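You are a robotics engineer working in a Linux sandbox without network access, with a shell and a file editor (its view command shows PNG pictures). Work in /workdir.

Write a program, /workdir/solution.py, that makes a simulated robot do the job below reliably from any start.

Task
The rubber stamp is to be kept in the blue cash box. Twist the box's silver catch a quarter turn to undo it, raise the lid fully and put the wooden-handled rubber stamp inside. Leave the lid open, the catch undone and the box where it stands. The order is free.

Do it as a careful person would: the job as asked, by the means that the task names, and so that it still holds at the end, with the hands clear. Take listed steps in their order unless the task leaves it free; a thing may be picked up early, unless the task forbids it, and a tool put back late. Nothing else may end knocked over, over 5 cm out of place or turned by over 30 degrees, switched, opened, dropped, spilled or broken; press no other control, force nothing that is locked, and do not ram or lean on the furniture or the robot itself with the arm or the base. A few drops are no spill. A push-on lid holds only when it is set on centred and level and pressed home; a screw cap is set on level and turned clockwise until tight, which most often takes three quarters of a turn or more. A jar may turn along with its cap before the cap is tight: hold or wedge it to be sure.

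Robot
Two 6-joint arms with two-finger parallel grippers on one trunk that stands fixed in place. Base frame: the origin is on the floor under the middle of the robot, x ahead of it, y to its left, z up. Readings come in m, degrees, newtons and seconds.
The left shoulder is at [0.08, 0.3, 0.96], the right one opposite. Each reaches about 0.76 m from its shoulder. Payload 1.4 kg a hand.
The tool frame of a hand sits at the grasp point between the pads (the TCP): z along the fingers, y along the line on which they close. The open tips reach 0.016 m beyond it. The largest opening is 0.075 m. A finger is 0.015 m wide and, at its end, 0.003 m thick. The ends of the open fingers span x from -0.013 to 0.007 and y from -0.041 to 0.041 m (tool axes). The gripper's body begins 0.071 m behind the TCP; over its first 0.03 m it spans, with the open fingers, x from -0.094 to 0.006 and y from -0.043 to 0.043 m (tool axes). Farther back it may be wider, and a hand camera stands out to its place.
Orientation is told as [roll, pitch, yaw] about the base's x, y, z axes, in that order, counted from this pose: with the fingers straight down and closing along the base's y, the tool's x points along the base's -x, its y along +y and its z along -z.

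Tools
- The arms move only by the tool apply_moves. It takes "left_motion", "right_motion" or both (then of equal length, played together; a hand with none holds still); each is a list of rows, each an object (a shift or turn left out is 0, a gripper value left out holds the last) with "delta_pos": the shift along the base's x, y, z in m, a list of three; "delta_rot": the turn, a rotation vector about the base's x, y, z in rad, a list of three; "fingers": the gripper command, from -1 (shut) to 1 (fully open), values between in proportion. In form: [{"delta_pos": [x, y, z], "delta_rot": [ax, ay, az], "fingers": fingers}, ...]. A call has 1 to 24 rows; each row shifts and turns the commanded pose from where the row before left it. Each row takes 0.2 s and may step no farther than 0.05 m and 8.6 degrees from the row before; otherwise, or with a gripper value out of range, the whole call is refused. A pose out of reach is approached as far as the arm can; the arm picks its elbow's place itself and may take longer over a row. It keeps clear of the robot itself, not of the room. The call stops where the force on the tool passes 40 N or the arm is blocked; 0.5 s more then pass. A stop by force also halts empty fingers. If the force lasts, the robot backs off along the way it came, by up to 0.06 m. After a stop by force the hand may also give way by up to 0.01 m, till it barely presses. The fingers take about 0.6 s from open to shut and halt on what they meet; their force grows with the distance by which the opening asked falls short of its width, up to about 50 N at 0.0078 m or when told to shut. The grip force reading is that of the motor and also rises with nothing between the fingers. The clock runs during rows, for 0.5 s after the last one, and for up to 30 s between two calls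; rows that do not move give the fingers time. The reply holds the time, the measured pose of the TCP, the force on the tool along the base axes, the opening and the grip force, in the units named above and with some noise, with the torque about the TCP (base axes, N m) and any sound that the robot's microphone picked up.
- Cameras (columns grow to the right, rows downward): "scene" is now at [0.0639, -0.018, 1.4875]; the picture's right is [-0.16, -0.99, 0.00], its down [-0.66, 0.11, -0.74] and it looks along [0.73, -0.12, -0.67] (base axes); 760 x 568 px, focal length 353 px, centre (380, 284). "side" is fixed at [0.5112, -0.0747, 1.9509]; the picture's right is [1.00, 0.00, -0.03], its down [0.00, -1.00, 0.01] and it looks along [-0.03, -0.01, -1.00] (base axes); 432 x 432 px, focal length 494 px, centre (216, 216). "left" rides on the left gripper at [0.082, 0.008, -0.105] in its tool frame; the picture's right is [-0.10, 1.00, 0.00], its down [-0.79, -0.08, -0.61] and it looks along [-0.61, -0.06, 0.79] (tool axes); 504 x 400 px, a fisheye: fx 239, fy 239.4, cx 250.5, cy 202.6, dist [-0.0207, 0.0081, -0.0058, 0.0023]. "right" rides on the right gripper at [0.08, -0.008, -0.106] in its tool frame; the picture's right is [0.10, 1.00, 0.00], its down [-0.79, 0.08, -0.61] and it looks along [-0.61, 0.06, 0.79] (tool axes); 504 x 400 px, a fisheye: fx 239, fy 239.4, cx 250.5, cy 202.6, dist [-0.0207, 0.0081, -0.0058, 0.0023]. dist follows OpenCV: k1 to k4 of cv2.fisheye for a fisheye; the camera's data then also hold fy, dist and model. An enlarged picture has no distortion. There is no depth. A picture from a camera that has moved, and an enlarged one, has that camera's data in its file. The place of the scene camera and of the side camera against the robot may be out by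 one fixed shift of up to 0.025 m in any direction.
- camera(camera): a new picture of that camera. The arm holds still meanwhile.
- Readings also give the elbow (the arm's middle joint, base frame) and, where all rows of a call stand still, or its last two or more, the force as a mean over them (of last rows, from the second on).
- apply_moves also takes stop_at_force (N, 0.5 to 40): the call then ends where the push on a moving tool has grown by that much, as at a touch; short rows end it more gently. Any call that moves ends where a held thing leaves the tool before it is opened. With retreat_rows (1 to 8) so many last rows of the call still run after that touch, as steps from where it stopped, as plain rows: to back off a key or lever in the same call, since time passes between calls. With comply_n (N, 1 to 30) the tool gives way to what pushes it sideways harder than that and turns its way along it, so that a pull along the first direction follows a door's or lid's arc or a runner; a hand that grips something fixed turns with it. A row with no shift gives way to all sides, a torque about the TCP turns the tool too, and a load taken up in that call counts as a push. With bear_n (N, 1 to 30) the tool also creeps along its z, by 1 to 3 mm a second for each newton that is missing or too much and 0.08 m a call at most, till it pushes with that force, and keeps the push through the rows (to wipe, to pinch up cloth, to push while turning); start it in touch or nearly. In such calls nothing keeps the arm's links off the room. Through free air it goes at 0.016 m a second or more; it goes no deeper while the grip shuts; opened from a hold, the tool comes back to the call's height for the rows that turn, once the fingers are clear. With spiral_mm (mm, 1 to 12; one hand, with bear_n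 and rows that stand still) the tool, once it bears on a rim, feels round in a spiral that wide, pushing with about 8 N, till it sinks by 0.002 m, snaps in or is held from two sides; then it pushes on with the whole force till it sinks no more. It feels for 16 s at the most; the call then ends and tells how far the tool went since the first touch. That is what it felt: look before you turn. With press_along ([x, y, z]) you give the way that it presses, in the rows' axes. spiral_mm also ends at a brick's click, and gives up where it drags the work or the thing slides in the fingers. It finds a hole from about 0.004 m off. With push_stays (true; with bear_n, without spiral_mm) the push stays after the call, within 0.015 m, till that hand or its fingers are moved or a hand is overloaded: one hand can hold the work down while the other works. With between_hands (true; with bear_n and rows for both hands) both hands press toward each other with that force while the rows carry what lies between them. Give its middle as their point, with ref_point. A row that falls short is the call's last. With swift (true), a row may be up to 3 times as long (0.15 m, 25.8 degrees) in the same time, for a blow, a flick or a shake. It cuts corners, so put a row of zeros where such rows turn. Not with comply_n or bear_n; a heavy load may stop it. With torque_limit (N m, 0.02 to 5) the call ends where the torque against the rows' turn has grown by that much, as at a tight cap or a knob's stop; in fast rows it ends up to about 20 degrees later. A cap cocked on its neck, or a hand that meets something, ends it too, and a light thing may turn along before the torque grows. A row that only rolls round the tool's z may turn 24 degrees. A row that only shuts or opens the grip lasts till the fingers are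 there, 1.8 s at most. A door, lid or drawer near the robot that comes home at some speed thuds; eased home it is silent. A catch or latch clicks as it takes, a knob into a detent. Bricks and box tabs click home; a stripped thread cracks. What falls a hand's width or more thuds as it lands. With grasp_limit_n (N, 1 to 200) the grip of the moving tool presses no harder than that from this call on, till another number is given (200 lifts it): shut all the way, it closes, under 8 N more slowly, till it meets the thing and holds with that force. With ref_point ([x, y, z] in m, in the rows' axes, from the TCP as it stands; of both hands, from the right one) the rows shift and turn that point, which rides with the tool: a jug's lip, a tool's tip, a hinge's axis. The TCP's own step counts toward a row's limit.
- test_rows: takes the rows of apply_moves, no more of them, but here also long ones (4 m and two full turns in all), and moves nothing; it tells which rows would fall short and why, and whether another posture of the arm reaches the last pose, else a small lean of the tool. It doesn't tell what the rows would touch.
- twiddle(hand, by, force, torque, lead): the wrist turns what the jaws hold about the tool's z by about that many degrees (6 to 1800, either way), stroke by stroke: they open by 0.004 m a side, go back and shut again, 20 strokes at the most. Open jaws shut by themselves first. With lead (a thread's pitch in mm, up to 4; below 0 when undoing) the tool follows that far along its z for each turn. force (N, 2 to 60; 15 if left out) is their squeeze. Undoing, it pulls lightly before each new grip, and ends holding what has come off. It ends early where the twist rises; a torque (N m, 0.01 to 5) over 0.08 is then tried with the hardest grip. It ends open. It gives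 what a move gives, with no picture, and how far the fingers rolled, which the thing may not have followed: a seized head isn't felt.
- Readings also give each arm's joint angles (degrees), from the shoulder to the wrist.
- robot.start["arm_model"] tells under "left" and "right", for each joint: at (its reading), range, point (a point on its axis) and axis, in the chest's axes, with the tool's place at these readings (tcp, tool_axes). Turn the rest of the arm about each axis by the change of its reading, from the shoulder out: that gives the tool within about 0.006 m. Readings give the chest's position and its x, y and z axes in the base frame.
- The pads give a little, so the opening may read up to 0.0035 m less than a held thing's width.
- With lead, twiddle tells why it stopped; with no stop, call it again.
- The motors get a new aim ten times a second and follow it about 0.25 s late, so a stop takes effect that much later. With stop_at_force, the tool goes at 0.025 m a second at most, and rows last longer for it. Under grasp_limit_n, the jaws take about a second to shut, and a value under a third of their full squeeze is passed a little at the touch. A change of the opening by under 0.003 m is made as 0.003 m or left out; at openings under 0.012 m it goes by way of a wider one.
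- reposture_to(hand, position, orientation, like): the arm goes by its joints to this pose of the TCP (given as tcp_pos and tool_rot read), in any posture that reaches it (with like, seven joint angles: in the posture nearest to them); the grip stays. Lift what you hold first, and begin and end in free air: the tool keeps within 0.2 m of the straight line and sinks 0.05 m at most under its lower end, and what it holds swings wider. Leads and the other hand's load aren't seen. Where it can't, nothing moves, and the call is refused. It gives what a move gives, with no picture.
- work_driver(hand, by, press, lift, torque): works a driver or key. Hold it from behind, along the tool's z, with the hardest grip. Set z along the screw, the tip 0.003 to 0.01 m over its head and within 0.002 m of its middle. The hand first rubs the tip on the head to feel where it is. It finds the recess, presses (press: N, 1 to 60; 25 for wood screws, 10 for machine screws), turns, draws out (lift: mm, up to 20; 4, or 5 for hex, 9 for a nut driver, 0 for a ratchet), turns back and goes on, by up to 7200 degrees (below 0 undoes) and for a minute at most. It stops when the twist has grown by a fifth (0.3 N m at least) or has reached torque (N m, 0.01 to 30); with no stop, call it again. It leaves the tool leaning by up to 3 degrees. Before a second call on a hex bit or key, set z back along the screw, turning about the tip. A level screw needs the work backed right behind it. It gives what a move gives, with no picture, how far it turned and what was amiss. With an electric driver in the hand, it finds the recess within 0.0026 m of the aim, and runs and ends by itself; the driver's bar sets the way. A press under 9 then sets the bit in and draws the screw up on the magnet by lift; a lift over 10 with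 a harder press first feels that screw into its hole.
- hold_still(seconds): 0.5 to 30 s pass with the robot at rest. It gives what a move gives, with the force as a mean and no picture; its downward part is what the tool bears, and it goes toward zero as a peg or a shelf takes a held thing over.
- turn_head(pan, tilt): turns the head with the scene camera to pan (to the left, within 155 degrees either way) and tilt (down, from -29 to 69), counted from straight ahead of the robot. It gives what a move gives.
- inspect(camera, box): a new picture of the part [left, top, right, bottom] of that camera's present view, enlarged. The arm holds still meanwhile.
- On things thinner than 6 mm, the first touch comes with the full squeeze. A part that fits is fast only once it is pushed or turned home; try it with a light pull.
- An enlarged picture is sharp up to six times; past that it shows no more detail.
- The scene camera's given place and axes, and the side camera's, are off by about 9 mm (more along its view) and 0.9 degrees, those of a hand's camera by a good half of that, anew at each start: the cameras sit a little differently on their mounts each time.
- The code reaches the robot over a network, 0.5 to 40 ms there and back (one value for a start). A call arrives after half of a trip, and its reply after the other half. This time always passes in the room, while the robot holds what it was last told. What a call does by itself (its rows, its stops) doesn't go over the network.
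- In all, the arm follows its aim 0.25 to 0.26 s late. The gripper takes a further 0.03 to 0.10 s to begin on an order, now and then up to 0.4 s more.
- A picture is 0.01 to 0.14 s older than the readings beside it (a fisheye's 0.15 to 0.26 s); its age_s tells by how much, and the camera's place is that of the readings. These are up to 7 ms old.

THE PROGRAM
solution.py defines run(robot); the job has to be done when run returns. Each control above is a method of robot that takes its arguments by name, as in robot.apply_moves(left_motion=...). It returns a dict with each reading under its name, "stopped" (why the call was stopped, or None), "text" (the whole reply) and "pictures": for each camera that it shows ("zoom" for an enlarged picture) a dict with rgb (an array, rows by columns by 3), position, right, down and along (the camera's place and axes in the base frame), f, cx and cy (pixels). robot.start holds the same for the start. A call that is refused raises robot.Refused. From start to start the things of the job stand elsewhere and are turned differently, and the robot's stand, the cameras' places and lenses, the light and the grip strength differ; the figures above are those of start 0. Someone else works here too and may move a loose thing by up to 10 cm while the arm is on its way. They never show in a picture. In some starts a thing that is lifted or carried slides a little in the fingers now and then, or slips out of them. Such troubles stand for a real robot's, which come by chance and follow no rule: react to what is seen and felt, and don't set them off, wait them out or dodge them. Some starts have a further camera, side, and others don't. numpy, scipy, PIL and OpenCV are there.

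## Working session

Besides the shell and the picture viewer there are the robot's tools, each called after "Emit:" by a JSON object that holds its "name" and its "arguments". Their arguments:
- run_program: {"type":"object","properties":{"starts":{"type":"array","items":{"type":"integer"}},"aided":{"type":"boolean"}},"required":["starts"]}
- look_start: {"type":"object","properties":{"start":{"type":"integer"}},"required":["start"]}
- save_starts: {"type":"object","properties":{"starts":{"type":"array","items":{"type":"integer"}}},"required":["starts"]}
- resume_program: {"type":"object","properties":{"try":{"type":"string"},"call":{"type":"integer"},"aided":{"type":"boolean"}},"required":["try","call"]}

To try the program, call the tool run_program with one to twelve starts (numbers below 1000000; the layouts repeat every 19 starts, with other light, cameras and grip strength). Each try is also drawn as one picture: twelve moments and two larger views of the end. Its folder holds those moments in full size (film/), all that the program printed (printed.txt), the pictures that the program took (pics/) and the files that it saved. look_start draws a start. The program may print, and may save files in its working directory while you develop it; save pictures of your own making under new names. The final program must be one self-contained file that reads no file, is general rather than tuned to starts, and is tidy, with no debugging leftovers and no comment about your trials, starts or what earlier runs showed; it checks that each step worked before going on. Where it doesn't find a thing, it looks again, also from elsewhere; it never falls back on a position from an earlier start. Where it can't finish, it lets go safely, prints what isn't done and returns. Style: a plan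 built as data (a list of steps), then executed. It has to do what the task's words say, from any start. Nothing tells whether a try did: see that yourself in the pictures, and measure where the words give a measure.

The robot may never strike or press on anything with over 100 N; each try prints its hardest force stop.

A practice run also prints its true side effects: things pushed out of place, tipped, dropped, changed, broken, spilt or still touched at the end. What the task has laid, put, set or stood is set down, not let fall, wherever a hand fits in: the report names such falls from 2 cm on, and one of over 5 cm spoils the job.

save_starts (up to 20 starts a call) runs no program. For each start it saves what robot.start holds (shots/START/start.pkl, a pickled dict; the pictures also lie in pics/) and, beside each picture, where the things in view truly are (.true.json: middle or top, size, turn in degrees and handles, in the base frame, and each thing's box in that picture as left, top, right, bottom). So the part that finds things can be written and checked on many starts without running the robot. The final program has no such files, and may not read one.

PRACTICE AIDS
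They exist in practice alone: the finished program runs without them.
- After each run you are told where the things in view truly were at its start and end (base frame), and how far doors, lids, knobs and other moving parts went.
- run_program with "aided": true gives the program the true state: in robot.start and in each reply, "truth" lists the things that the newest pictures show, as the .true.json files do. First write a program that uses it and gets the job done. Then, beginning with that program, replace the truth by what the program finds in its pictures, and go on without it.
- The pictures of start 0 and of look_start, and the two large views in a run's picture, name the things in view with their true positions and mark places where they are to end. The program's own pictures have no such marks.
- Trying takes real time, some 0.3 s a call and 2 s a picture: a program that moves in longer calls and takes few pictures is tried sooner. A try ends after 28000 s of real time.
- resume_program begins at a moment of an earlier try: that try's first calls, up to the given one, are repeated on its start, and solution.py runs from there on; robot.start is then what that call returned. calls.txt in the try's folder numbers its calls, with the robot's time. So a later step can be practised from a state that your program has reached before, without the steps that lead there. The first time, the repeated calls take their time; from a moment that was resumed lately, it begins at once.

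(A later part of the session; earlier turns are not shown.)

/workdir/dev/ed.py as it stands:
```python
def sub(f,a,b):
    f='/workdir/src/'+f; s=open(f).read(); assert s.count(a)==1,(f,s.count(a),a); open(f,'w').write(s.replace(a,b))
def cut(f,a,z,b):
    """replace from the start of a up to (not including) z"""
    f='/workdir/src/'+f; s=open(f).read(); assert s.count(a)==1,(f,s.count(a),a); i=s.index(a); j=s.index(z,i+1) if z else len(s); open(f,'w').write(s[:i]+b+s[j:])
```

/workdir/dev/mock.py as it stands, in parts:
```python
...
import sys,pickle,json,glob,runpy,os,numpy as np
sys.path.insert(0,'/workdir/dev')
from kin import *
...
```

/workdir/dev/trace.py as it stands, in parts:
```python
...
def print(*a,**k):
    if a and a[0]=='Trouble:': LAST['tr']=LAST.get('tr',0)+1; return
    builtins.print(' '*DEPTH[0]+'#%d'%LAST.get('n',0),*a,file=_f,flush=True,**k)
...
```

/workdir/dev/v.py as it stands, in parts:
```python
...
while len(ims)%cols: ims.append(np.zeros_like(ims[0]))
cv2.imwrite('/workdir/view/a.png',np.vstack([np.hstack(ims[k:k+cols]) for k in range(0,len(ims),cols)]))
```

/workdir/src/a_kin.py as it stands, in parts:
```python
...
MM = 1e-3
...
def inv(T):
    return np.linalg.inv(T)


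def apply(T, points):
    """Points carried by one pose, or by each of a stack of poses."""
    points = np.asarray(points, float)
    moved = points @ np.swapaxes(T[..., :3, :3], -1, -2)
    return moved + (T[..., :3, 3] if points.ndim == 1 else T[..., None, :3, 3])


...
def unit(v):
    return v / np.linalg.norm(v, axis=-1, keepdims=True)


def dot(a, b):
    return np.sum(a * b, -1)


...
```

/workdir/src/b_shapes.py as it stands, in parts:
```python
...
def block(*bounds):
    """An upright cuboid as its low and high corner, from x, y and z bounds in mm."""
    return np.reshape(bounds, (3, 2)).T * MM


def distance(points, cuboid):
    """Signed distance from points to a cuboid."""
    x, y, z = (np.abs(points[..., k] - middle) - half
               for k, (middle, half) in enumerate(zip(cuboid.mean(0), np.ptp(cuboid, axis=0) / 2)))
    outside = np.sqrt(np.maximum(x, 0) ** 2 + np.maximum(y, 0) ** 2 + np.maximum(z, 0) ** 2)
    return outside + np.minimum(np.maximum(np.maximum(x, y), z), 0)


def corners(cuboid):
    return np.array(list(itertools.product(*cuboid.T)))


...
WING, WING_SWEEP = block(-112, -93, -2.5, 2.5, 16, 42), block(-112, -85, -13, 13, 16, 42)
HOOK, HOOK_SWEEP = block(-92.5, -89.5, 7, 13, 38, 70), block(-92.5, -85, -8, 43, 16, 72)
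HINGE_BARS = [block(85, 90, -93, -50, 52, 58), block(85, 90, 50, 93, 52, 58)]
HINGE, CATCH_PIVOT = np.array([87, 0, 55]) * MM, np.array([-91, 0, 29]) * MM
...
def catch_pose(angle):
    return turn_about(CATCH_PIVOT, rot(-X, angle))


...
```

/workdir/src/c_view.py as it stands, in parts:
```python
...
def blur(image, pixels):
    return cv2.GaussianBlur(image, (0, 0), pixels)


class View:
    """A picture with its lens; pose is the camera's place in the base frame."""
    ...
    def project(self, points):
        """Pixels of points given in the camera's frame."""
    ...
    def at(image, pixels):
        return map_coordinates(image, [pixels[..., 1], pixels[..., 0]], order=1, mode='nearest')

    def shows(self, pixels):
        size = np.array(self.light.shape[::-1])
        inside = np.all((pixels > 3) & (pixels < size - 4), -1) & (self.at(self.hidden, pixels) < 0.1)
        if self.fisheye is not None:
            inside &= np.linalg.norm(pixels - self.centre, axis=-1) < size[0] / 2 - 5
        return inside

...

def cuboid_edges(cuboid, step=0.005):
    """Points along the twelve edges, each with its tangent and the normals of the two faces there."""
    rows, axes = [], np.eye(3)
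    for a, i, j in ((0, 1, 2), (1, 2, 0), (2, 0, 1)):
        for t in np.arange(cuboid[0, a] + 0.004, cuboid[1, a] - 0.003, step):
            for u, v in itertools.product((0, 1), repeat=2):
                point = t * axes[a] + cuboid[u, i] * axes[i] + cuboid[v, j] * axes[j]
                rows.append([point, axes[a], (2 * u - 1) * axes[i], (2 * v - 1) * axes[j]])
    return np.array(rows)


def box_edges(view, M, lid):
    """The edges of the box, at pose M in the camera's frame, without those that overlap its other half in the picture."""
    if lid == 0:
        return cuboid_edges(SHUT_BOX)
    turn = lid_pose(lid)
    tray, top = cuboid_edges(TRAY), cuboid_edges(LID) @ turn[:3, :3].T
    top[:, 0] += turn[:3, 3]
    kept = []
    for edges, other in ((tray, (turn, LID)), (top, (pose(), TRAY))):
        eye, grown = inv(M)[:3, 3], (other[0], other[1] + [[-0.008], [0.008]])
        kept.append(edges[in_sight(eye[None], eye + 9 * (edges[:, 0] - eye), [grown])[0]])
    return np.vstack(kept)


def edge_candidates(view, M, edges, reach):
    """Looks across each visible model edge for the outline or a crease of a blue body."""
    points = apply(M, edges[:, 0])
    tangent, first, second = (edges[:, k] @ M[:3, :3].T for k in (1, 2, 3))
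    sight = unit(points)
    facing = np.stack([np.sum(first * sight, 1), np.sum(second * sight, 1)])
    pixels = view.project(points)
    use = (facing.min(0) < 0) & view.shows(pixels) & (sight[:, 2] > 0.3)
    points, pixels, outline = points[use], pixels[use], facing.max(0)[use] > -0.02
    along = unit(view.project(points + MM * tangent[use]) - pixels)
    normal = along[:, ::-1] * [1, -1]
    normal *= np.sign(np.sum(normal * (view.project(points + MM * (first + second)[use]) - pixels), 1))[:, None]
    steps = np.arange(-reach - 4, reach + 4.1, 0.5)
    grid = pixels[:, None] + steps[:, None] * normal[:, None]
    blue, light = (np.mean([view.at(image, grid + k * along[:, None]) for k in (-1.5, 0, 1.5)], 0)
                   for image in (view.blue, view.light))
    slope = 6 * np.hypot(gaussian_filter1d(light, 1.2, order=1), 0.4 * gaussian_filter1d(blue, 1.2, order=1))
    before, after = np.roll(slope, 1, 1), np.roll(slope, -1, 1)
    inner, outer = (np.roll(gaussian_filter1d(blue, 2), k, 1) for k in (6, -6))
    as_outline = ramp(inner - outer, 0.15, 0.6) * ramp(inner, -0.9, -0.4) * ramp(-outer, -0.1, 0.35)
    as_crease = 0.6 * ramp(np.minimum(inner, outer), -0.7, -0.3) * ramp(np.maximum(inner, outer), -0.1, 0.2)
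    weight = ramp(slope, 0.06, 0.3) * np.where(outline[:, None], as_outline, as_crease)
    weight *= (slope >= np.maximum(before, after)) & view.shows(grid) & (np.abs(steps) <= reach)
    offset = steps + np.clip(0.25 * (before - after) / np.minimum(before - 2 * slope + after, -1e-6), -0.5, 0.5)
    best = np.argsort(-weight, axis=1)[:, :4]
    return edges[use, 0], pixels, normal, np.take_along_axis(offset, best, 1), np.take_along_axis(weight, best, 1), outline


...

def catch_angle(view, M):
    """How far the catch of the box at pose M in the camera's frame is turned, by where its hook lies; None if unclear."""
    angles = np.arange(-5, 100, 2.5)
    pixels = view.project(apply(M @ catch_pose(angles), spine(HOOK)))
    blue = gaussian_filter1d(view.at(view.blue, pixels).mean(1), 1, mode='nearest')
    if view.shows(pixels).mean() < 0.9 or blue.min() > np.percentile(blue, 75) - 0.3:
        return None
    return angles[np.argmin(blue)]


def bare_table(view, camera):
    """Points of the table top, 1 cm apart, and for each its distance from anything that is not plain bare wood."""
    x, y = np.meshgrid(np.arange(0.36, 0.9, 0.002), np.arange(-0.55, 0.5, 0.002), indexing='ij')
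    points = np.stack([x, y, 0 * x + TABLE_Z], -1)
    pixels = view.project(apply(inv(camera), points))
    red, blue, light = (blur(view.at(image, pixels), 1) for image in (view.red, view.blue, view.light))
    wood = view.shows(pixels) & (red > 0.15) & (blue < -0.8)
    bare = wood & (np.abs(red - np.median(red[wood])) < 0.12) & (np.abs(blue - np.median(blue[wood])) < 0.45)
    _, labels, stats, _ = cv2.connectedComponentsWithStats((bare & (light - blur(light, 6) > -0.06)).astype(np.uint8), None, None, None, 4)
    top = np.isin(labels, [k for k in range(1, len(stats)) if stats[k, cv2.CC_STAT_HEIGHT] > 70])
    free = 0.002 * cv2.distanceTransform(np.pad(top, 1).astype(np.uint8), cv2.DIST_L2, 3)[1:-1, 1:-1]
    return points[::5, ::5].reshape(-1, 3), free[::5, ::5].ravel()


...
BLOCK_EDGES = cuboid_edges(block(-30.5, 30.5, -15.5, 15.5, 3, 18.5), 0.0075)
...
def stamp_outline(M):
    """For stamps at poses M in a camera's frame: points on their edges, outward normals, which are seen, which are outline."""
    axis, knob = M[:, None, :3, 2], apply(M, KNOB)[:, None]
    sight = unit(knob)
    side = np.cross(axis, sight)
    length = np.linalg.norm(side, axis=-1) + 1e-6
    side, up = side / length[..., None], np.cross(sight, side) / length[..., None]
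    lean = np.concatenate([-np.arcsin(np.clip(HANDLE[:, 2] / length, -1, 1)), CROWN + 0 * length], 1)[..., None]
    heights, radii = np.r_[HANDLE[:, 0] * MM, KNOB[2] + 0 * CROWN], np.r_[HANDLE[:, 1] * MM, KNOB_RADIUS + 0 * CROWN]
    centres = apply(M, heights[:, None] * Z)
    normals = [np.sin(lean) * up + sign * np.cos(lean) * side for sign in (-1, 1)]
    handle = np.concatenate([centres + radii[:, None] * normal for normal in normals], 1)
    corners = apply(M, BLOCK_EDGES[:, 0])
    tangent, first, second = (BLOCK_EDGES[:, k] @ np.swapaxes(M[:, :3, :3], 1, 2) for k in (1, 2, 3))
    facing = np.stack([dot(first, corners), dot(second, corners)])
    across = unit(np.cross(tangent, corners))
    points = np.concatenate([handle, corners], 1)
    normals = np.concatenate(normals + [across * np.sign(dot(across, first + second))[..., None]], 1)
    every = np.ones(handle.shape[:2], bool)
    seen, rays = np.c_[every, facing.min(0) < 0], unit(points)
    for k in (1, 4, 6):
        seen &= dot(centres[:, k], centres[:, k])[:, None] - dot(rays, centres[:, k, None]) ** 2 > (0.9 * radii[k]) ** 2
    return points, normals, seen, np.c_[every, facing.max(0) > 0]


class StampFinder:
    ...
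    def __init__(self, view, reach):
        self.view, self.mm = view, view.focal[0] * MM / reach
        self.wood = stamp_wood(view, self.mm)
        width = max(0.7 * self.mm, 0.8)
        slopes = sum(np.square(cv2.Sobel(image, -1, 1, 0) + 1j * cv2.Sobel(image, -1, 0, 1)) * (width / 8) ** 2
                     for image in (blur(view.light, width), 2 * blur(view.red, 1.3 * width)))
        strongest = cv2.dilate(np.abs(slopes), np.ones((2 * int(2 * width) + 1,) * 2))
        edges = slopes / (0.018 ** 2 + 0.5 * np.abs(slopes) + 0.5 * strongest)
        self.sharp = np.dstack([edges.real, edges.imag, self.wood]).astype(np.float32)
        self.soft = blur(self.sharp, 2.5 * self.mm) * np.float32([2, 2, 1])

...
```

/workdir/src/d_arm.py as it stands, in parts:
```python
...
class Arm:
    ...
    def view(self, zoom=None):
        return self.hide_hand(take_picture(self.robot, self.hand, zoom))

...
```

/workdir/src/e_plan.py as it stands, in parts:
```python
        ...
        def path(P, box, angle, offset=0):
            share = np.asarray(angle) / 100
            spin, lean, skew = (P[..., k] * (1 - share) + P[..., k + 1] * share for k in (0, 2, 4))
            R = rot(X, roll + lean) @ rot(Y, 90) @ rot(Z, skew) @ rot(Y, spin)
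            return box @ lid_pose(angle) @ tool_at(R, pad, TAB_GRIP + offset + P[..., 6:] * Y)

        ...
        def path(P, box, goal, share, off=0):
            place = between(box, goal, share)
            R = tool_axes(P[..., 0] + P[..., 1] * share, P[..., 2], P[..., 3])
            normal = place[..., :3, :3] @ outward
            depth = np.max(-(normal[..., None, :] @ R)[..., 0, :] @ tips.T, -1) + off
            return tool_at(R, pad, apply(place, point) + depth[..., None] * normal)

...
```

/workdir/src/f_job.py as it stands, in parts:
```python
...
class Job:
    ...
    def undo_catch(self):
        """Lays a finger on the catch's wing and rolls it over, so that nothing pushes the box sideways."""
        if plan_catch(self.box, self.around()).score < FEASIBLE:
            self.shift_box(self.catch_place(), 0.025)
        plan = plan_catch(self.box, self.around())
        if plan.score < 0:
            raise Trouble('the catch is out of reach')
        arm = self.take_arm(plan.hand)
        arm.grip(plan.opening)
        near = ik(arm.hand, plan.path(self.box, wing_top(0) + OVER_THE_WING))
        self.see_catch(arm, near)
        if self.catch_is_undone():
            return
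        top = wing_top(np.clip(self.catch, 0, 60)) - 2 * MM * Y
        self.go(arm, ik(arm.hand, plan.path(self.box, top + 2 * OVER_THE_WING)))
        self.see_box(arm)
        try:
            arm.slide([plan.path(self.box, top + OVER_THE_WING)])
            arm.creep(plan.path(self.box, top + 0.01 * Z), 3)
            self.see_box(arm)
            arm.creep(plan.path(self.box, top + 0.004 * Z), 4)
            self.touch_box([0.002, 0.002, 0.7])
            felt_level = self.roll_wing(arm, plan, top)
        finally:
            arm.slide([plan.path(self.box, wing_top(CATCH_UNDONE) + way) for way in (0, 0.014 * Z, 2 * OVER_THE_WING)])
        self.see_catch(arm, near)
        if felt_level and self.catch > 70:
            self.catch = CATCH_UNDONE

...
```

```bash
cd /workdir; cat src/e_plan.py
```

```text
# ---------------------------------------------------------------- planning
#
# A score is the least margin that a plan leaves, in mm to the nearest obstacle or degrees to a joint's limit,
# less a little for awkwardness. path(box) gives a plan's tool poses for wherever the box is then seen to be.

Plan = namedtuple('Plan', 'score hand opening pad path tools')
FEASIBLE, COMFORTABLE = 2, 6


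def best_of(plans):
    return max(plans, key=lambda plan: plan.score)


def tool_axes(yaw, pitch, roll):
    """With all three zero the fingers point ahead and the camera hangs below them."""
    return rot(Z, yaw) @ rot(Y, 90 + pitch) @ rot(Z, roll)


def tool_at(R, pad, point):
    """The tool pose with axes R that brings its point pad to a point."""
    return pose(R, point - (R @ pad[..., None])[..., 0])


def bearing(hand, point):
    offset = point - SHOULDER[hand]
    return np.degrees(np.arctan2(offset[..., 1], offset[..., 0]))


def margins(hand, tools, opening, *groups, most=200):
    """For rows of tool poses: the joint room, and the clearance from each group of obstacles if worth working out."""
    q = ik(hand, tools)
    room = joint_room(q)
    least = room.min(1)
    some = np.argsort(-np.minimum(least, 15), kind='stable')[:min(most, np.sum(least > -25))]
    gaps = np.full((len(groups),) + room.shape, -99.)
    if len(some):
        centres, radii = arm_balls(hand, q[some], opening, 1 if len(some) < 100 else 3)
        gaps[:, some] = [nearest(centres, obstacles, radii) for obstacles in groups]
    return (room, *(np.where(gaps == -99, np.minimum(room, 0) - 99, gaps)))


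def wing_top(angle):
    """Where a finger lies on the catch's wing as it rolls the wing over."""
    a = np.radians(angle)
    return np.stack([0 * a - 110, 12.5 * np.sin(a), 29 + 13 * np.cos(a) + 2.5 * np.sin(a)], -1) * MM


OVER_THE_WING = np.array([-15, 0, 22]) * MM


def plan_catch(box, around):
    """How to lay the flat of a finger on the wing. The plan's path takes points in the box's frame."""
    near = around + [(box, part) for part in (SHUT_BOX, TAB, PIN, HOOK_SWEEP)]
    points = np.vstack([wing_top(0) + OVER_THE_WING, wing_top(np.array([0, 45, 90]))])

    def plan(hand, side, opening):
        pad = np.array([-0.003, side * (opening / 2 + 0.004), 0.009])

        def score(P):
            R = tool_axes(*P.T)
            room, gap = (m.min(1) for m in margins(hand, tool_at(R[:, None], pad, apply(box, points)), opening, near))
            flat = R @ unit(np.array([0, side, 0.13])) @ box[:3, :3]
            tilt, across = np.degrees(np.arccos(-flat[:, 2])), np.degrees(np.arcsin(flat[:, 1]))
            awkward = 1.5 * ramp(tilt, 20, 40) + np.maximum(tilt - 35, 0) + 4 * ramp(np.abs(across - 17), 2, 35) + (opening > 0)
            return np.minimum(np.minimum(room / 2, gap), 8) + np.minimum(room, 30) / 30 + np.minimum(gap, 15) / 20 - awkward + 3

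        P, best = search(score, [bearing(hand, box[:3, 3]), 20, -90 * side], [85, 22, 27], 800)
        R = tool_axes(*P)
        return Plan(best, hand, opening, pad, lambda box, point: tool_at(R, pad, apply(box, point)), tool_at(R, pad, apply(box, points)))

    return best_of(plan(*way) for way in itertools.product(SHOULDER, (-1, 1), (0, FULL_OPENING)))


TAB_GRIP, OFF_THE_TAB = np.array([-93.5, -68, 62]) * MM, -0.025 * X


def plan_lid(box, around):
    """How to pinch the lid's tab, by its faces or by its ends, and go round with it.

    The plan's path takes the lid's angle and an offset in the lid's frame. The tab may turn between the pads.
    """
    angles, pad = np.array([0, 0, 25, 50, 72, 90, 102.]), np.array([-0.001, 0, 0.011])
    offsets = np.vstack([OFF_THE_TAB, np.zeros((len(angles) - 1, 3))])

    def plan(hand, roll):
        by_ends = roll % 180 == 0
        width = np.ptp(TAB, axis=0)[1 if by_ends else 2]

        def path(P, box, angle, offset=0):
            share = np.asarray(angle) / 100
            spin, lean, skew = (P[..., k] * (1 - share) + P[..., k + 1] * share for k in (0, 2, 4))
            R = rot(X, roll + lean) @ rot(Y, 90) @ rot(Z, skew) @ rot(Y, spin)
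            return box @ lid_pose(angle) @ tool_at(R, pad, TAB_GRIP + offset + P[..., 6:] * Y)

        def score(P):
            room, gap, face = margins(hand, path(P[:, None], box, angles, offsets), width, around + [(box, WING_SWEEP)],
                                      [(box, TRAY), (box @ lid_pose(angles), LID)])
            reach = np.minimum(room[:, :-1].min(1), room[:, -1] + 20)
            awkward = np.abs(P[:, 2:6]).mean(1) / 20 + (1 if by_ends else np.abs(P[:, 0] - P[:, 1]) / 100)
            margin = np.minimum(np.minimum(reach / 2, gap.min(1) + 2), np.minimum(2 * face.min(1) + 4, 8))
            return margin + np.minimum(room.min(1), 30) / 20 - awkward

        P, best = search(score, np.zeros(7), [105, 105, 10, 10, 10, 10, 0 if by_ends else 0.015], 1000, rounds=8)
        return Plan(best, hand, width + 0.021, pad, lambda *where: path(P, *where), path(P, box, angles, offsets))

    return best_of(plan(*way) for way in itertools.product(SHOULDER, (-90, 0, 90, 180)))


def between(first, last, share):
    """Places of the box on the way from one to another."""
    x, y = (first[k, 3] * (1 - share) + last[k, 3] * share for k in (0, 1))
    return stand(x, y, yaw_of(first) + share * yaw_of(inv(first) @ last), TABLE_Z)


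SQUEEZE, BOX_DRAG, DRAG_RADIUS = 8, 6, 0.115


def drag_on(box, goal):
    """The force and the torque that it takes to slide the box towards a goal."""
    shift, turn = (goal - box)[:3, 3], np.radians(yaw_of(inv(box) @ goal)) * DRAG_RADIUS
    size = np.sqrt(shift @ shift + turn ** 2 + 1e-12)
    return BOX_DRAG * shift / size, BOX_DRAG * DRAG_RADIUS * turn / size


def grasp_forces(contacts, force, torque):
    """The forces at two opposite contacts (each a point and an outward normal) that add up to a force and a torque."""
    points, normals = np.swapaxes(contacts, 0, 1)
    forces, along = force / 2 - SQUEEZE * normals, np.cross(Z, normals)
    rub = (torque - np.cross(points, forces)[:, 2].sum()) / np.cross(points, along)[:, 2].sum()
    return forces + np.clip(rub, -0.4 * SQUEEZE, 0.4 * SQUEEZE) * along, rub


def plan_swivel(box, goal, lid, around):
    """How two shut hands hold the tray between their tips to slide it to a goal.

    Gives two plans, whose path takes the box's first and last place, the share of the way and a distance off the face.
    Their pad field holds the point that is touched and the outward normal there.
    """
    shares, offs = np.array([0, 0, 0.5, 1, 1]), np.array([30, 10, 10, 10, 30]) * MM
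    tips, pad = finger_points(0), 0.014 * Z
    tips = tips[tips[:, 2] > 0.011] - pad

    def plan(hand, point, outward):
        def path(P, box, goal, share, off=0):
            place = between(box, goal, share)
            R = tool_axes(P[..., 0] + P[..., 1] * share, P[..., 2], P[..., 3])
            normal = place[..., :3, :3] @ outward
            depth = np.max(-(normal[..., None, :] @ R)[..., 0, :] @ tips.T, -1) + off
            return tool_at(R, pad, apply(place, point) + depth[..., None] * normal)

        def score(P):
            tools = path(P[:, None], box, goal, shares, offs)
            room, gap, face = margins(hand, tools, 0, around, box_parts(between(box, goal, shares), lid), most=90)
            glancing = dot(tools[..., :3, 2], between(box, goal, shares)[:, :3, :3] @ outward).max(1)
            margin = np.minimum(np.minimum(room / 2, gap - 3), 3 * face - 20).min(1)
            return np.minimum(margin, 9) - 6 * ramp(glancing, -0.6, 0) - np.abs(P[:, 3]) / 200

        turn = yaw_of(inv(box) @ goal)
        P, best = search(score, [bearing(hand, apply(box, point)), turn / 2, 35, 0], [80, abs(turn) / 2, 30, 105], 600, 40, 5)
        return Plan(best, hand, 0, np.array([point, outward]), lambda *where: path(P, *where), path(P, box, goal, shares, offs))

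    def merit(pair):
        rub = grasp_forces([plan.pad for plan in pair], 0 * X, drag_on(box, goal)[1])[1]
        return min(plan.score for plan in pair) + sum(plan.score for plan in pair) / 10 - 1.5 * abs(rub)

    pairs = []
    for axis in (1, 0):
        outward, along = np.eye(3)[axis] * np.sign(box[1, axis] + goal[1, axis]), np.eye(3)[1 - axis]
        sides = [[plan(hand, (sign * outward + offset * along) * TRAY[1] + 0.035 * Z, sign * outward)
                  for offset in (-0.78, -0.4, 0, 0.4, 0.78)] for hand, sign in zip(SHOULDER, (1, -1))]
        pairs += itertools.product(*sides)
        if merit(max(pairs, key=merit)) > COMFORTABLE:
            break
    pair = max(pairs, key=merit)
    return min(plan.score for plan in pair), list(pair)


STAMP_OPENING, KNOB_PAD = 0.06, np.array([-0.002, 0, 0.006])
OVER_THE_RIM = 0.068


def backed_off(tool):
    return pose(p=0.018 * Z - 0.04 * tool[..., :3, 2]) @ tool


def knob_margin(hand, R, knob, around, extra=()):
    """The margin with the pads at the knob, backed off from there and in any extra poses that follow from the first."""
    tool = tool_at(R, KNOB_PAD, knob)
    tools = np.stack([tool, backed_off(tool)] + [shift @ tool for shift in extra], 1)
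    return np.minimum(*margins(hand, tools, STAMP_OPENING, around, most=400)).min(1)


def plan_pick(hand, stamp, around, lean=None):
    """How to take the stamp by its knob. The plan's pad field holds the tool's pitch and roll, which lean can fix."""
    knob = apply(stamp, KNOB)

    def score(P):
        R = tool_axes(*P.T)
        tool = tool_at(R, KNOB_PAD, knob)
        own = np.minimum(*(nearest(apply(tool, finger_points(opening)), [(stamp, STAMP_BLOCK), (stamp, STAMP_NECK)])
                           for opening in (2 * KNOB_RADIUS, STAMP_OPENING)))
        margin = np.minimum(knob_margin(hand, R, knob, around), 2 * own + 10)
        askew = np.degrees(np.arcsin(np.abs(R[:, :, 1] @ stamp[:3, 2])))
        return np.minimum(margin, 14) - askew / 20 - np.abs(P[:, 0] - bearing(hand, knob)) / 50 - np.abs(P[:, 1] - 40) / 50

    middle, span = ((40, 0), (42, 64)) if lean is None else (lean, (0, 0))
    P, best = search(score, np.r_[bearing(hand, knob), middle], np.r_[85, span], 600 if lean is None else 60, rounds=6)
    return Plan(best, hand, STAMP_OPENING, P[1:], lambda knob: tool_at(tool_axes(*P), KNOB_PAD, knob), None)


def plan_drop(hand, box, height, around, lean=None):
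    """How to set the stamp down in the open box with its knob at a height. The pad field is as for plan_pick."""
    reach = 0.041 if height > 2 * KNOB_RADIUS else 0.075

    def knob(P, box):
        return apply(box, P[..., 3:] @ np.eye(2, 3) + (FLOOR_OF_TRAY + height) * Z)

    def score(P):
        margin = knob_margin(hand, tool_axes(*P[:, :3].T), knob(P, box), around + hollow_box(box), [pose(p=OVER_THE_RIM * Z)])
        return np.minimum(margin, 14) - np.abs(P[:, 2]) / 10 - P[:, 1] / 30 - 10 * np.linalg.norm(P[:, 3:], axis=1) + 2

    middle, span = ((55, 0), (20, 25)) if lean is None else (lean, (0, 0))
    P, best = search(score, np.r_[bearing(hand, box[:3, 3]), middle, 0, 0], np.r_[80, span, 0.081 - reach, 0.121 - reach], 1500)
    return Plan(best, hand, STAMP_OPENING, P[1:3], lambda box: tool_at(tool_axes(*P[:3]), KNOB_PAD, knob(P, box)), None)


def reach_knobs(hand, knobs, lean, around):
    """For each place of the knob, the best margin with the tool at this pitch and roll, and the yaw that gives it."""
    yaws = bearing(hand, knobs) + np.array([0, -20, 20, -40, 40, -60, 60])[:, None]
    scores = np.array([knob_margin(hand, tool_axes(yaw, *lean), knobs, around) for yaw in yaws])
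    return scores.max(0), np.take_along_axis(yaws, np.argmax(np.minimum(scores, 16), 0)[None], 0)[0]


def route(hand, start, goal, opening, obstacles, load=None):
    """Joint angles that lead from start to goal clear of the obstacles; a load (points in the tool's frame) stays low."""
    def gaps(q, stride=1):
        gap = clearance(hand, q, opening, obstacles, stride)
        return gap if load is None else np.minimum(gap, nearest(apply(fk(hand, q), load), obstacles) + 12)

    def way_out(q):
        """Short straight steps of the tool into freer air."""
        steps, directions = [q], unit(surface(block(-1, 1, -1, 1, -1, 1), MM))
        for _ in range(3):
            now = gaps(steps[-1])
            if now > 22:
                break
            tries = ik(hand, pose(p=directions[:, None] * [[0.005], [0.01]]) @ fk(hand, steps[-1]))
            gain = np.where(joint_room(tries).min(1) > 0, gaps(tries).sum(1) - 2 * now, 0)
            if gain.max() < 3:
                break
            steps.append(tries[np.argmax(gain), 1])
        return steps

    head, tail = (way_out(start), way_out(goal)[::-1]) if np.abs(goal - start).max() > 12 else ([start], [goal])
    first, last = head[-1], tail[0]
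    shares = np.linspace(0, 1, int(np.clip(np.abs(last - first).max() / 2.5, 12, 40)))
    bulges = np.stack([np.sin(np.pi * shares) ** 0.8, np.sin(2 * np.pi * shares)], 1)

    def paths(P):
        return np.clip(first + shares[:, None] * (last - first) + bulges @ P.reshape(-1, 2, 6), Q_LOW, Q_HIGH)

    def score(P):
        q = paths(P)
        cost = np.mean((np.maximum(40 - gaps(q, 7), 0) / 10) ** 3, 1) + np.linalg.norm(np.diff(q, axis=1), axis=2).sum(1) / 50
        if load is not None:
            carried = apply(fk(hand, q), load)
            height, ahead = carried[..., 2].min(2) - TABLE_Z, carried[..., 0].mean(2)
            cost += np.mean(np.maximum(height - 0.02, 0) / 0.03 + 6 * ramp(-ahead, -0.56, -0.46), 1)
        return -cost

    path = paths(np.zeros(12))[0]
    straight = gaps(path)
    if load is not None or np.any(straight < np.minimum(np.interp(shares, [0, 0.3, 0.7, 1], [straight[0] - 2, 35, 35, straight[-1] - 2]), 35)):
        for width in (15, 35, 60):
            path = paths(search(score, np.zeros(12), np.repeat([width, width / 2], 6), 60, 32, 6)[0])[0]
            if gaps(path).min() > min(12, straight[0] - 3, straight[-1] - 3):
                break
        else:
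            raise Trouble('there is no free way for the %s arm' % hand)
    path = np.vstack([head, path[1:-1], tail])
    pace = np.clip(gaps(path, 3)[1:] / 8, 2, 6 if load is None else 3)
    pace[-2:] = np.minimum(pace[-2:], (4, 2))
    clock = np.r_[0, np.cumsum(1.15 * rows_needed(hand, path, pace) + 1e-6)]
    return np.stack([np.interp(np.linspace(0, clock[-1], 2 + int(clock[-1]))[1:], clock, angles) for angles in path.T], 1)


def viewpoint(arm, near, points, obstacles, merit=lambda eyes: 0):
    """Joint angles close to near at which the hand's camera has the points in its picture; merit rates its place."""
    leeway = arm.hide_hand(arm.lens).leeway()

    def score(P):
        to_camera = arm.eye @ inv(fk(arm.hand, near + P))
        pixels = np.minimum(leeway(apply(to_camera, points)), 30)
        shown = np.mean(ramp(pixels, -5, 20) + pixels / 100, 1)
        safe = np.minimum(clearance(arm.hand, near + P, arm.opening, obstacles, 5) - 40, 2 * joint_room(near + P) - 10)
        return 2 * shown + merit(inv(to_camera)[:, :3, 3]) + np.minimum(safe, 0) / 20 - np.linalg.norm(P, axis=1) / 200

    return near + search(score, np.zeros(6), [45, 50, 60, 50, 60, 70], 1200, 100, 9)[0]
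```

```bash
cd /workdir; cat dev/lib.py | head -30; cat > dev/ca1.py <<'E'
import sys,glob,pickle; sys.path.insert(0,'/workdir/dev')
from lib import *
ims=[]
for f in sorted(glob.glob('/workdir/runs/*/ca.pkl')):
    for rgb,foc,cen,hid,M,tr in pickle.load(open(f,'rb')):
        v=View(dict(rgb=rgb,right=X,down=Y,along=Z,position=0*X,f=foc[0],cx=cen[0]+.5,cy=cen[1]+.5)); v.hidden=hid.astype(np.float32)
        im=rgb.copy(); a=catch_angle(v,M)
        for p in v.project(apply(M@catch_pose(tr),np.vstack([corners(HOOK),corners(WING)]))): cv2.circle(im,tuple(int(x) for x in p),2,(255,0,0),-1)
        cv2.putText(im,'%s %.0f'%(a,tr),(5,20),0,.7,(255,255,0),2)
        print(f,im.shape,a,tr,unit(inv(M)[:3,3]-CATCH_PIVOT).round(2)); ims.append(cv2.resize(im,(504,400)))
while len(ims)%3: ims.append(0*ims[0])
cv2.imwrite('/workdir/view/a.png',np.vstack([np.hstack(ims[i:i+3]) for i in range(0,len(ims),3)])[...,::-1])
E
timeout 100 python3 dev/ca1.py
```

```text
import glob,json,pickle,sys
for f in sorted(glob.glob('/workdir/src/[a-y]_*.py')): exec(open(f).read())
np.set_printoptions(precision=2,suppress=True,linewidth=200)
def layout(s):
    T={}
    for f in glob.glob(f'/workdir/shots/{s}/pics/*.true.json'):
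        for t in json.load(open(f))['things']: T[t['name']]=t
    b=T['cash box']; c=T['cash box catch']; l=T['cash box lid']; st=T['rubber stamp']
    d=np.array(l['pivot'])-c['pivot']
    return pose(rot(Z,np.degrees(np.arctan2(d[1],d[0]))),b['centre'][:2]+[0.9]), pose(rot(Z,st['yaw']),st['centre'][:2]+[0.9])
/workdir/runs/019_start26/ca.pkl (504, 504, 3) 0.0 0.0 [-0.96  0.17  0.21]
/workdir/runs/019_start26/ca.pkl (504, 504, 3) 95.0 90.0 [-0.98  0.19  0.02]
/workdir/runs/019_start33/ca.pkl (504, 504, 3) 7.5 0.0 [-0.38 -0.63  0.68]
/workdir/runs/019_start33/ca.pkl (504, 504, 3) 70.0 90.0 [-0.37 -0.62  0.69]
/workdir/runs/019_start33/ca.pkl (504, 504, 3) 97.5 90.0 [-0.39 -0.65  0.65]
```

View /workdir/view/a.png

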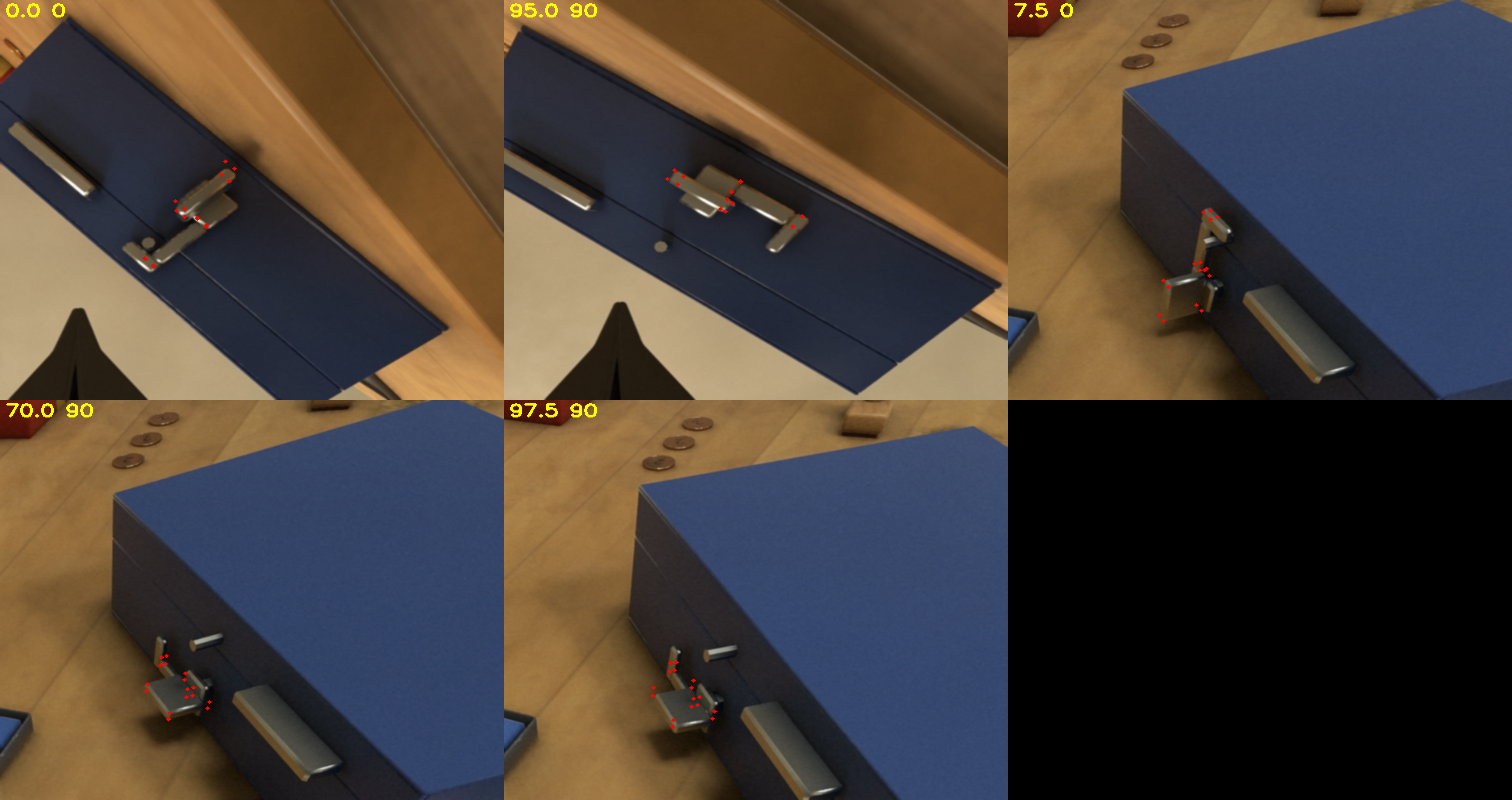

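```bash
cd /workdir; cat > dev/ca2.py <<'E'
import sys,glob,pickle,time; sys.path.insert(0,'/workdir/dev')
from lib import *
NOSE=block(-92.5,-89.5,-5,13,64.5,70)
def edge_map(images, width):
    slopes = sum(np.square(cv2.Sobel(image, -1, 1, 0) + 1j * cv2.Sobel(image, -1, 0, 1)) * (width / 8) ** 2 for image in images)
    strongest = cv2.dilate(np.abs(slopes), np.ones((2 * int(2 * width) + 1,) * 2))
    edges = slopes / (0.018 ** 2 + 0.5 * np.abs(slopes) + 0.5 * strongest)
    return edges
def ca(view,M):
    mm=view.focal[0]*MM/np.linalg.norm(apply(M,CATCH_PIVOT)); width=max(0.45*mm,0.8)
    e=edge_map([blur(view.light,width),0.5*blur(view.blue,1.3*width)],width)
    e=blur(np.dstack([e.real,e.imag]).astype(np.float32),0.4*mm)
    angles=np.arange(-10,101,2.5); T=M@catch_pose(angles)
    tot=0
    shifts=mm*np.array(list(itertools.product(np.arange(-3,3.1,.75),repeat=2)))
    out=[]
    for part in (WING,HOOK,NOSE):
        E=cuboid_edges(part+[[-0.003],[0.003]]*(np.ptp(part,axis=0)>0.01),0.002)
        E=E[distance(E[:,0],part)<1e-6]
        p=apply(T,E[:,0]); t,a,b=(E[:,k]@np.swapaxes(T[:,:3,:3],1,2) for k in (1,2,3))
        f=np.stack([dot(a,p),dot(b,p)]); w=(f.min(0)<0)*np.where(f.max(0)>0,1,.5)
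        px=view.project(p); u,v=np.moveaxis(unit(view.project(p+MM*t)-px),-1,0)
        g=px[None]+shifts[:,None,None]
        s=-(view.at(e[...,0],g)*(u*u-v*v)+view.at(e[...,1],g)*2*u*v)
        out.append((s*w).sum(2)/w.sum(1))
    sc=np.mean(out,0)-0.01*(np.linalg.norm(shifts,axis=1)[:,None]/mm)**2/2
    best=sc.max(0); k=np.argmax(best)
    return angles[k],best[k],best[np.abs(angles-angles[k])>12].max(),shifts[np.argmax(sc[:,k])]/mm
for f in sorted(glob.glob('/workdir/runs/*/ca.pkl')):
    for rgb,foc,cen,hid,M,tr in pickle.load(open(f,'rb')):
        v=View(dict(rgb=rgb,right=X,down=Y,along=Z,position=0*X,f=foc[0],cx=cen[0]+.5,cy=cen[1]+.5)); v.hidden=hid.astype(np.float32)
        t=time.time(); r=ca(v,M)
        print(f[14:-7],'true',tr,'old',catch_angle(v,M),'new %.1f %.2f %.2f'%r[:3],r[3],'%.1fs'%(time.time()-t))
E
timeout 100 python3 dev/ca2.py
```

```text
019_start26 true 0.0 old 0.0 new -10.0 nan nan [-3. -3.] 0.0s
019_start26 true 90.0 old 95.0 new -10.0 nan nan [-3. -3.] 0.0s
019_start33 true 0.0 old 7.5 new -10.0 nan nan [-3. -3.] 0.0s
019_start33 true 90.0 old 70.0 new -10.0 nan nan [-3. -3.] 0.0s
019_start33 true 90.0 old 97.5 new -10.0 nan nan [-3. -3.] 0.0s/workdir/dev/ca2.py:25: RuntimeWarning: invalid value encountered in divide
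  out.append((s*w).sum(2)/w.sum(1))
```

```bash
cd /workdir; python3 - <<'E'
import sys; sys.path.insert(0,'dev')
from ed import *
sub('c_view.py',"def cuboid_edges(cuboid, step=0.005):","def cuboid_edges(cuboid, step=0.005, margin=0.004):")
sub('c_view.py',"np.arange(cuboid[0, a] + 0.004, cuboid[1, a] - 0.003, step)","np.arange(cuboid[0, a] + margin, cuboid[1, a] - 0.75 * margin, step)")
s=open('dev/ca2.py').read()
s=s.replace("""        E=cuboid_edges(part+[[-0.003],[0.003]]*(np.ptp(part,axis=0)>0.01),0.002)
        E=E[distance(E[:,0],part)<1e-6]
""","""        E=cuboid_edges(part,0.002,0.002)
""")
open('dev/ca2.py','w').write(s)
E
timeout 100 python3 dev/ca2.py
```

```text
019_start26 true 0.0 old 0.0 new 0.0 0.37 0.13 [-1.5   2.25] 0.0s
019_start26 true 90.0 old 95.0 new 90.0 0.38 0.12 [2.25 1.5 ] 0.0s
019_start33 true 0.0 old 7.5 new 2.5 0.41 0.26 [0.75 0.  ] 0.0s
019_start33 true 90.0 old 70.0 new 85.0 0.38 0.34 [ 0.75 -0.75] 0.0s
019_start33 true 90.0 old 97.5 new 97.5 0.34 0.31 [0.75 1.5 ] 0.0s
```

```bash
cd /workdir; python3 - <<'E'
import sys; sys.path.insert(0,'dev')
from ed import *
sub('b_shapes.py',"HOOK, HOOK_SWEEP = block(-92.5, -89.5, 7, 13, 38, 70), block(-92.5, -85, -8, 43, 16, 72)",
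"HOOK, HOOK_NOSE = block(-92.5, -89.5, 7, 13, 38, 70), block(-92.5, -89.5, -5, 13, 64.5, 70)\nHOOK_SWEEP = block(-92.5, -85, -8, 43, 16, 72)")
cut('c_view.py',"def catch_angle(view, M):","def bare_table",'''def edge_map(width, *images):
    """The edges of blurred images, each as a vector at twice the angle of its slope, so that their sign plays no part."""
    slopes = sum(np.square(cv2.Sobel(image, -1, 1, 0) + 1j * cv2.Sobel(image, -1, 0, 1)) * (width / 8) ** 2 for image in images)
    strongest = cv2.dilate(np.abs(slopes), np.ones((2 * int(2 * width) + 1,) * 2))
    edges = slopes / (0.018 ** 2 + 0.5 * np.abs(slopes) + 0.5 * strongest)
    return np.dstack([edges.real, edges.imag]).astype(np.float32)


def catch_angle(view, M):
    """How far the catch of the box at pose M in the camera's frame is turned, by its edges; None if they are not there."""
    mm = view.focal[0] * MM / np.linalg.norm(apply(M, CATCH_PIVOT))
    width, angles = max(0.45 * mm, 0.8), np.arange(-10, 101, 2.5)
    edges = blur(edge_map(width, blur(view.light, width), 0.5 * blur(view.blue, 1.3 * width)), 0.4 * mm)
    poses, shifts = M @ catch_pose(angles), np.array(list(itertools.product(np.linspace(-3, 3, 9), repeat=2)))
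    scores = -0.005 * dot(shifts, shifts)[:, None]
    for part in (WING, HOOK, HOOK_NOSE):
        points, tangent, facing, _ = placed_edges(poses, cuboid_edges(part, 0.002, 0.002))
        pixels = view.project(points)
        u, v = np.moveaxis(unit(view.project(points + MM * tangent) - pixels), -1, 0)
        pixels = pixels + mm * shifts[:, None, None]
        match = view.at(edges[..., 0], pixels) * (v * v - u * u) - view.at(edges[..., 1], pixels) * 2 * u * v
        weight = (facing.min(0) < 0) * np.where(facing.max(0) > 0, 1, 0.5)
        scores = scores + np.sum(match * weight * view.shows(pixels), 2) / weight.sum(1) / 3
    return angles[np.argmax(scores.max(0))] if scores.max() > 0.2 else None


''')
sub('c_view.py',"def box_edges(view, M, lid):",'''def placed_edges(M, edges):
    """For edges at poses M in a camera's frame: points, tangents, how their two faces look away, and outward directions."""
    points = apply(M, edges[:, 0])
    tangent, first, second = (edges[:, k] @ np.swapaxes(M[..., :3, :3], -1, -2) for k in (1, 2, 3))
    return points, tangent, np.stack([dot(first, unit(points)), dot(second, unit(points))]), first + second


def box_edges(M, lid):''')
sub('d_arm.py',"box_edges(view, M, lid)","box_edges(M, lid)")
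sub('c_view.py','''    points = apply(M, edges[:, 0])
    tangent, first, second = (edges[:, k] @ M[:3, :3].T for k in (1, 2, 3))
    sight = unit(points)
    facing = np.stack([np.sum(first * sight, 1), np.sum(second * sight, 1)])
    pixels = view.project(points)
    use = (facing.min(0) < 0) & view.shows(pixels) & (sight[:, 2] > 0.3)
''','''    points, tangent, facing, outward = placed_edges(M, edges)
    pixels = view.project(points)
    use = (facing.min(0) < 0) & view.shows(pixels) & (unit(points)[:, 2] > 0.3)
''')
sub('c_view.py',"    normal *= np.sign(np.sum(normal * (view.project(points + MM * (first + second)[use]) - pixels), 1))[:, None]",
"    normal *= np.sign(dot(normal, view.project(points + MM * outward[use]) - pixels))[:, None]")
sub('c_view.py','''    corners = apply(M, BLOCK_EDGES[:, 0])
    tangent, first, second = (BLOCK_EDGES[:, k] @ np.swapaxes(M[:, :3, :3], 1, 2) for k in (1, 2, 3))
    facing = np.stack([dot(first, corners), dot(second, corners)])
    across = unit(np.cross(tangent, corners))
    points = np.concatenate([handle, corners], 1)
    normals = np.concatenate(normals + [across * np.sign(dot(across, first + second))[..., None]], 1)
''','''    rims, tangent, facing, outward = placed_edges(M, BLOCK_EDGES)
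    across = unit(np.cross(tangent, rims))
    points = np.concatenate([handle, rims], 1)
    normals = np.concatenate(normals + [across * np.sign(dot(across, outward))[..., None]], 1)
''')
cut('c_view.py',"        slopes = sum(np.square(cv2.Sobel(image, -1, 1, 0) + 1j * cv2.Sobel(image, -1, 0, 1)) * (width / 8) ** 2\n                     for image","        self.soft =",
'''        edges = edge_map(width, blur(view.light, width), 2 * blur(view.red, 1.3 * width))
        self.sharp = np.dstack([edges, self.wood]).astype(np.float32)
''')
sub('f_job.py',"if felt_level and self.catch > 70:","if felt_level and self.catch > 65:")
E
timeout 100 python3 dev/ca2.py; cd dev;  ./build.sh 1400 trace.py; OMP_NUM_THREADS=1 timeout 200 python3 mock.py 6 | tail -3; tail -5 /tmp/log.txt
```

```text
019_start26 true 0.0 old 0.0 new 0.0 0.37 0.13 [-1.5   2.25] 0.1s
019_start26 true 90.0 old 90.0 new 90.0 0.38 0.12 [2.25 1.5 ] 0.1s
019_start33 true 0.0 old 2.5 new 2.5 0.41 0.26 [0.75 0.  ] 0.1s
019_start33 true 90.0 old 85.0 new 85.0 0.38 0.34 [ 0.75 -0.75] 0.1s
019_start33 true 90.0 old 97.5 new 97.5 0.34 0.31 [0.75 1.5 ] 0.1s
mock ok 6 51 calls 176 rows
  #52 spot_box True [589.1  94.5] 7.3 lid 0 
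  #55 see_box l False 0.04 tip [-150.9   44.4   99.7] moved [0.0 0.0 0.0]
 #55 see_catch ! the box is not where it was seen
 #55 ABORT
 #55 END T[c0 l-0 box [0.591, 0.09] 8 st [0.584, -0.161, 0.939] t0] 17s cpu 17s
```

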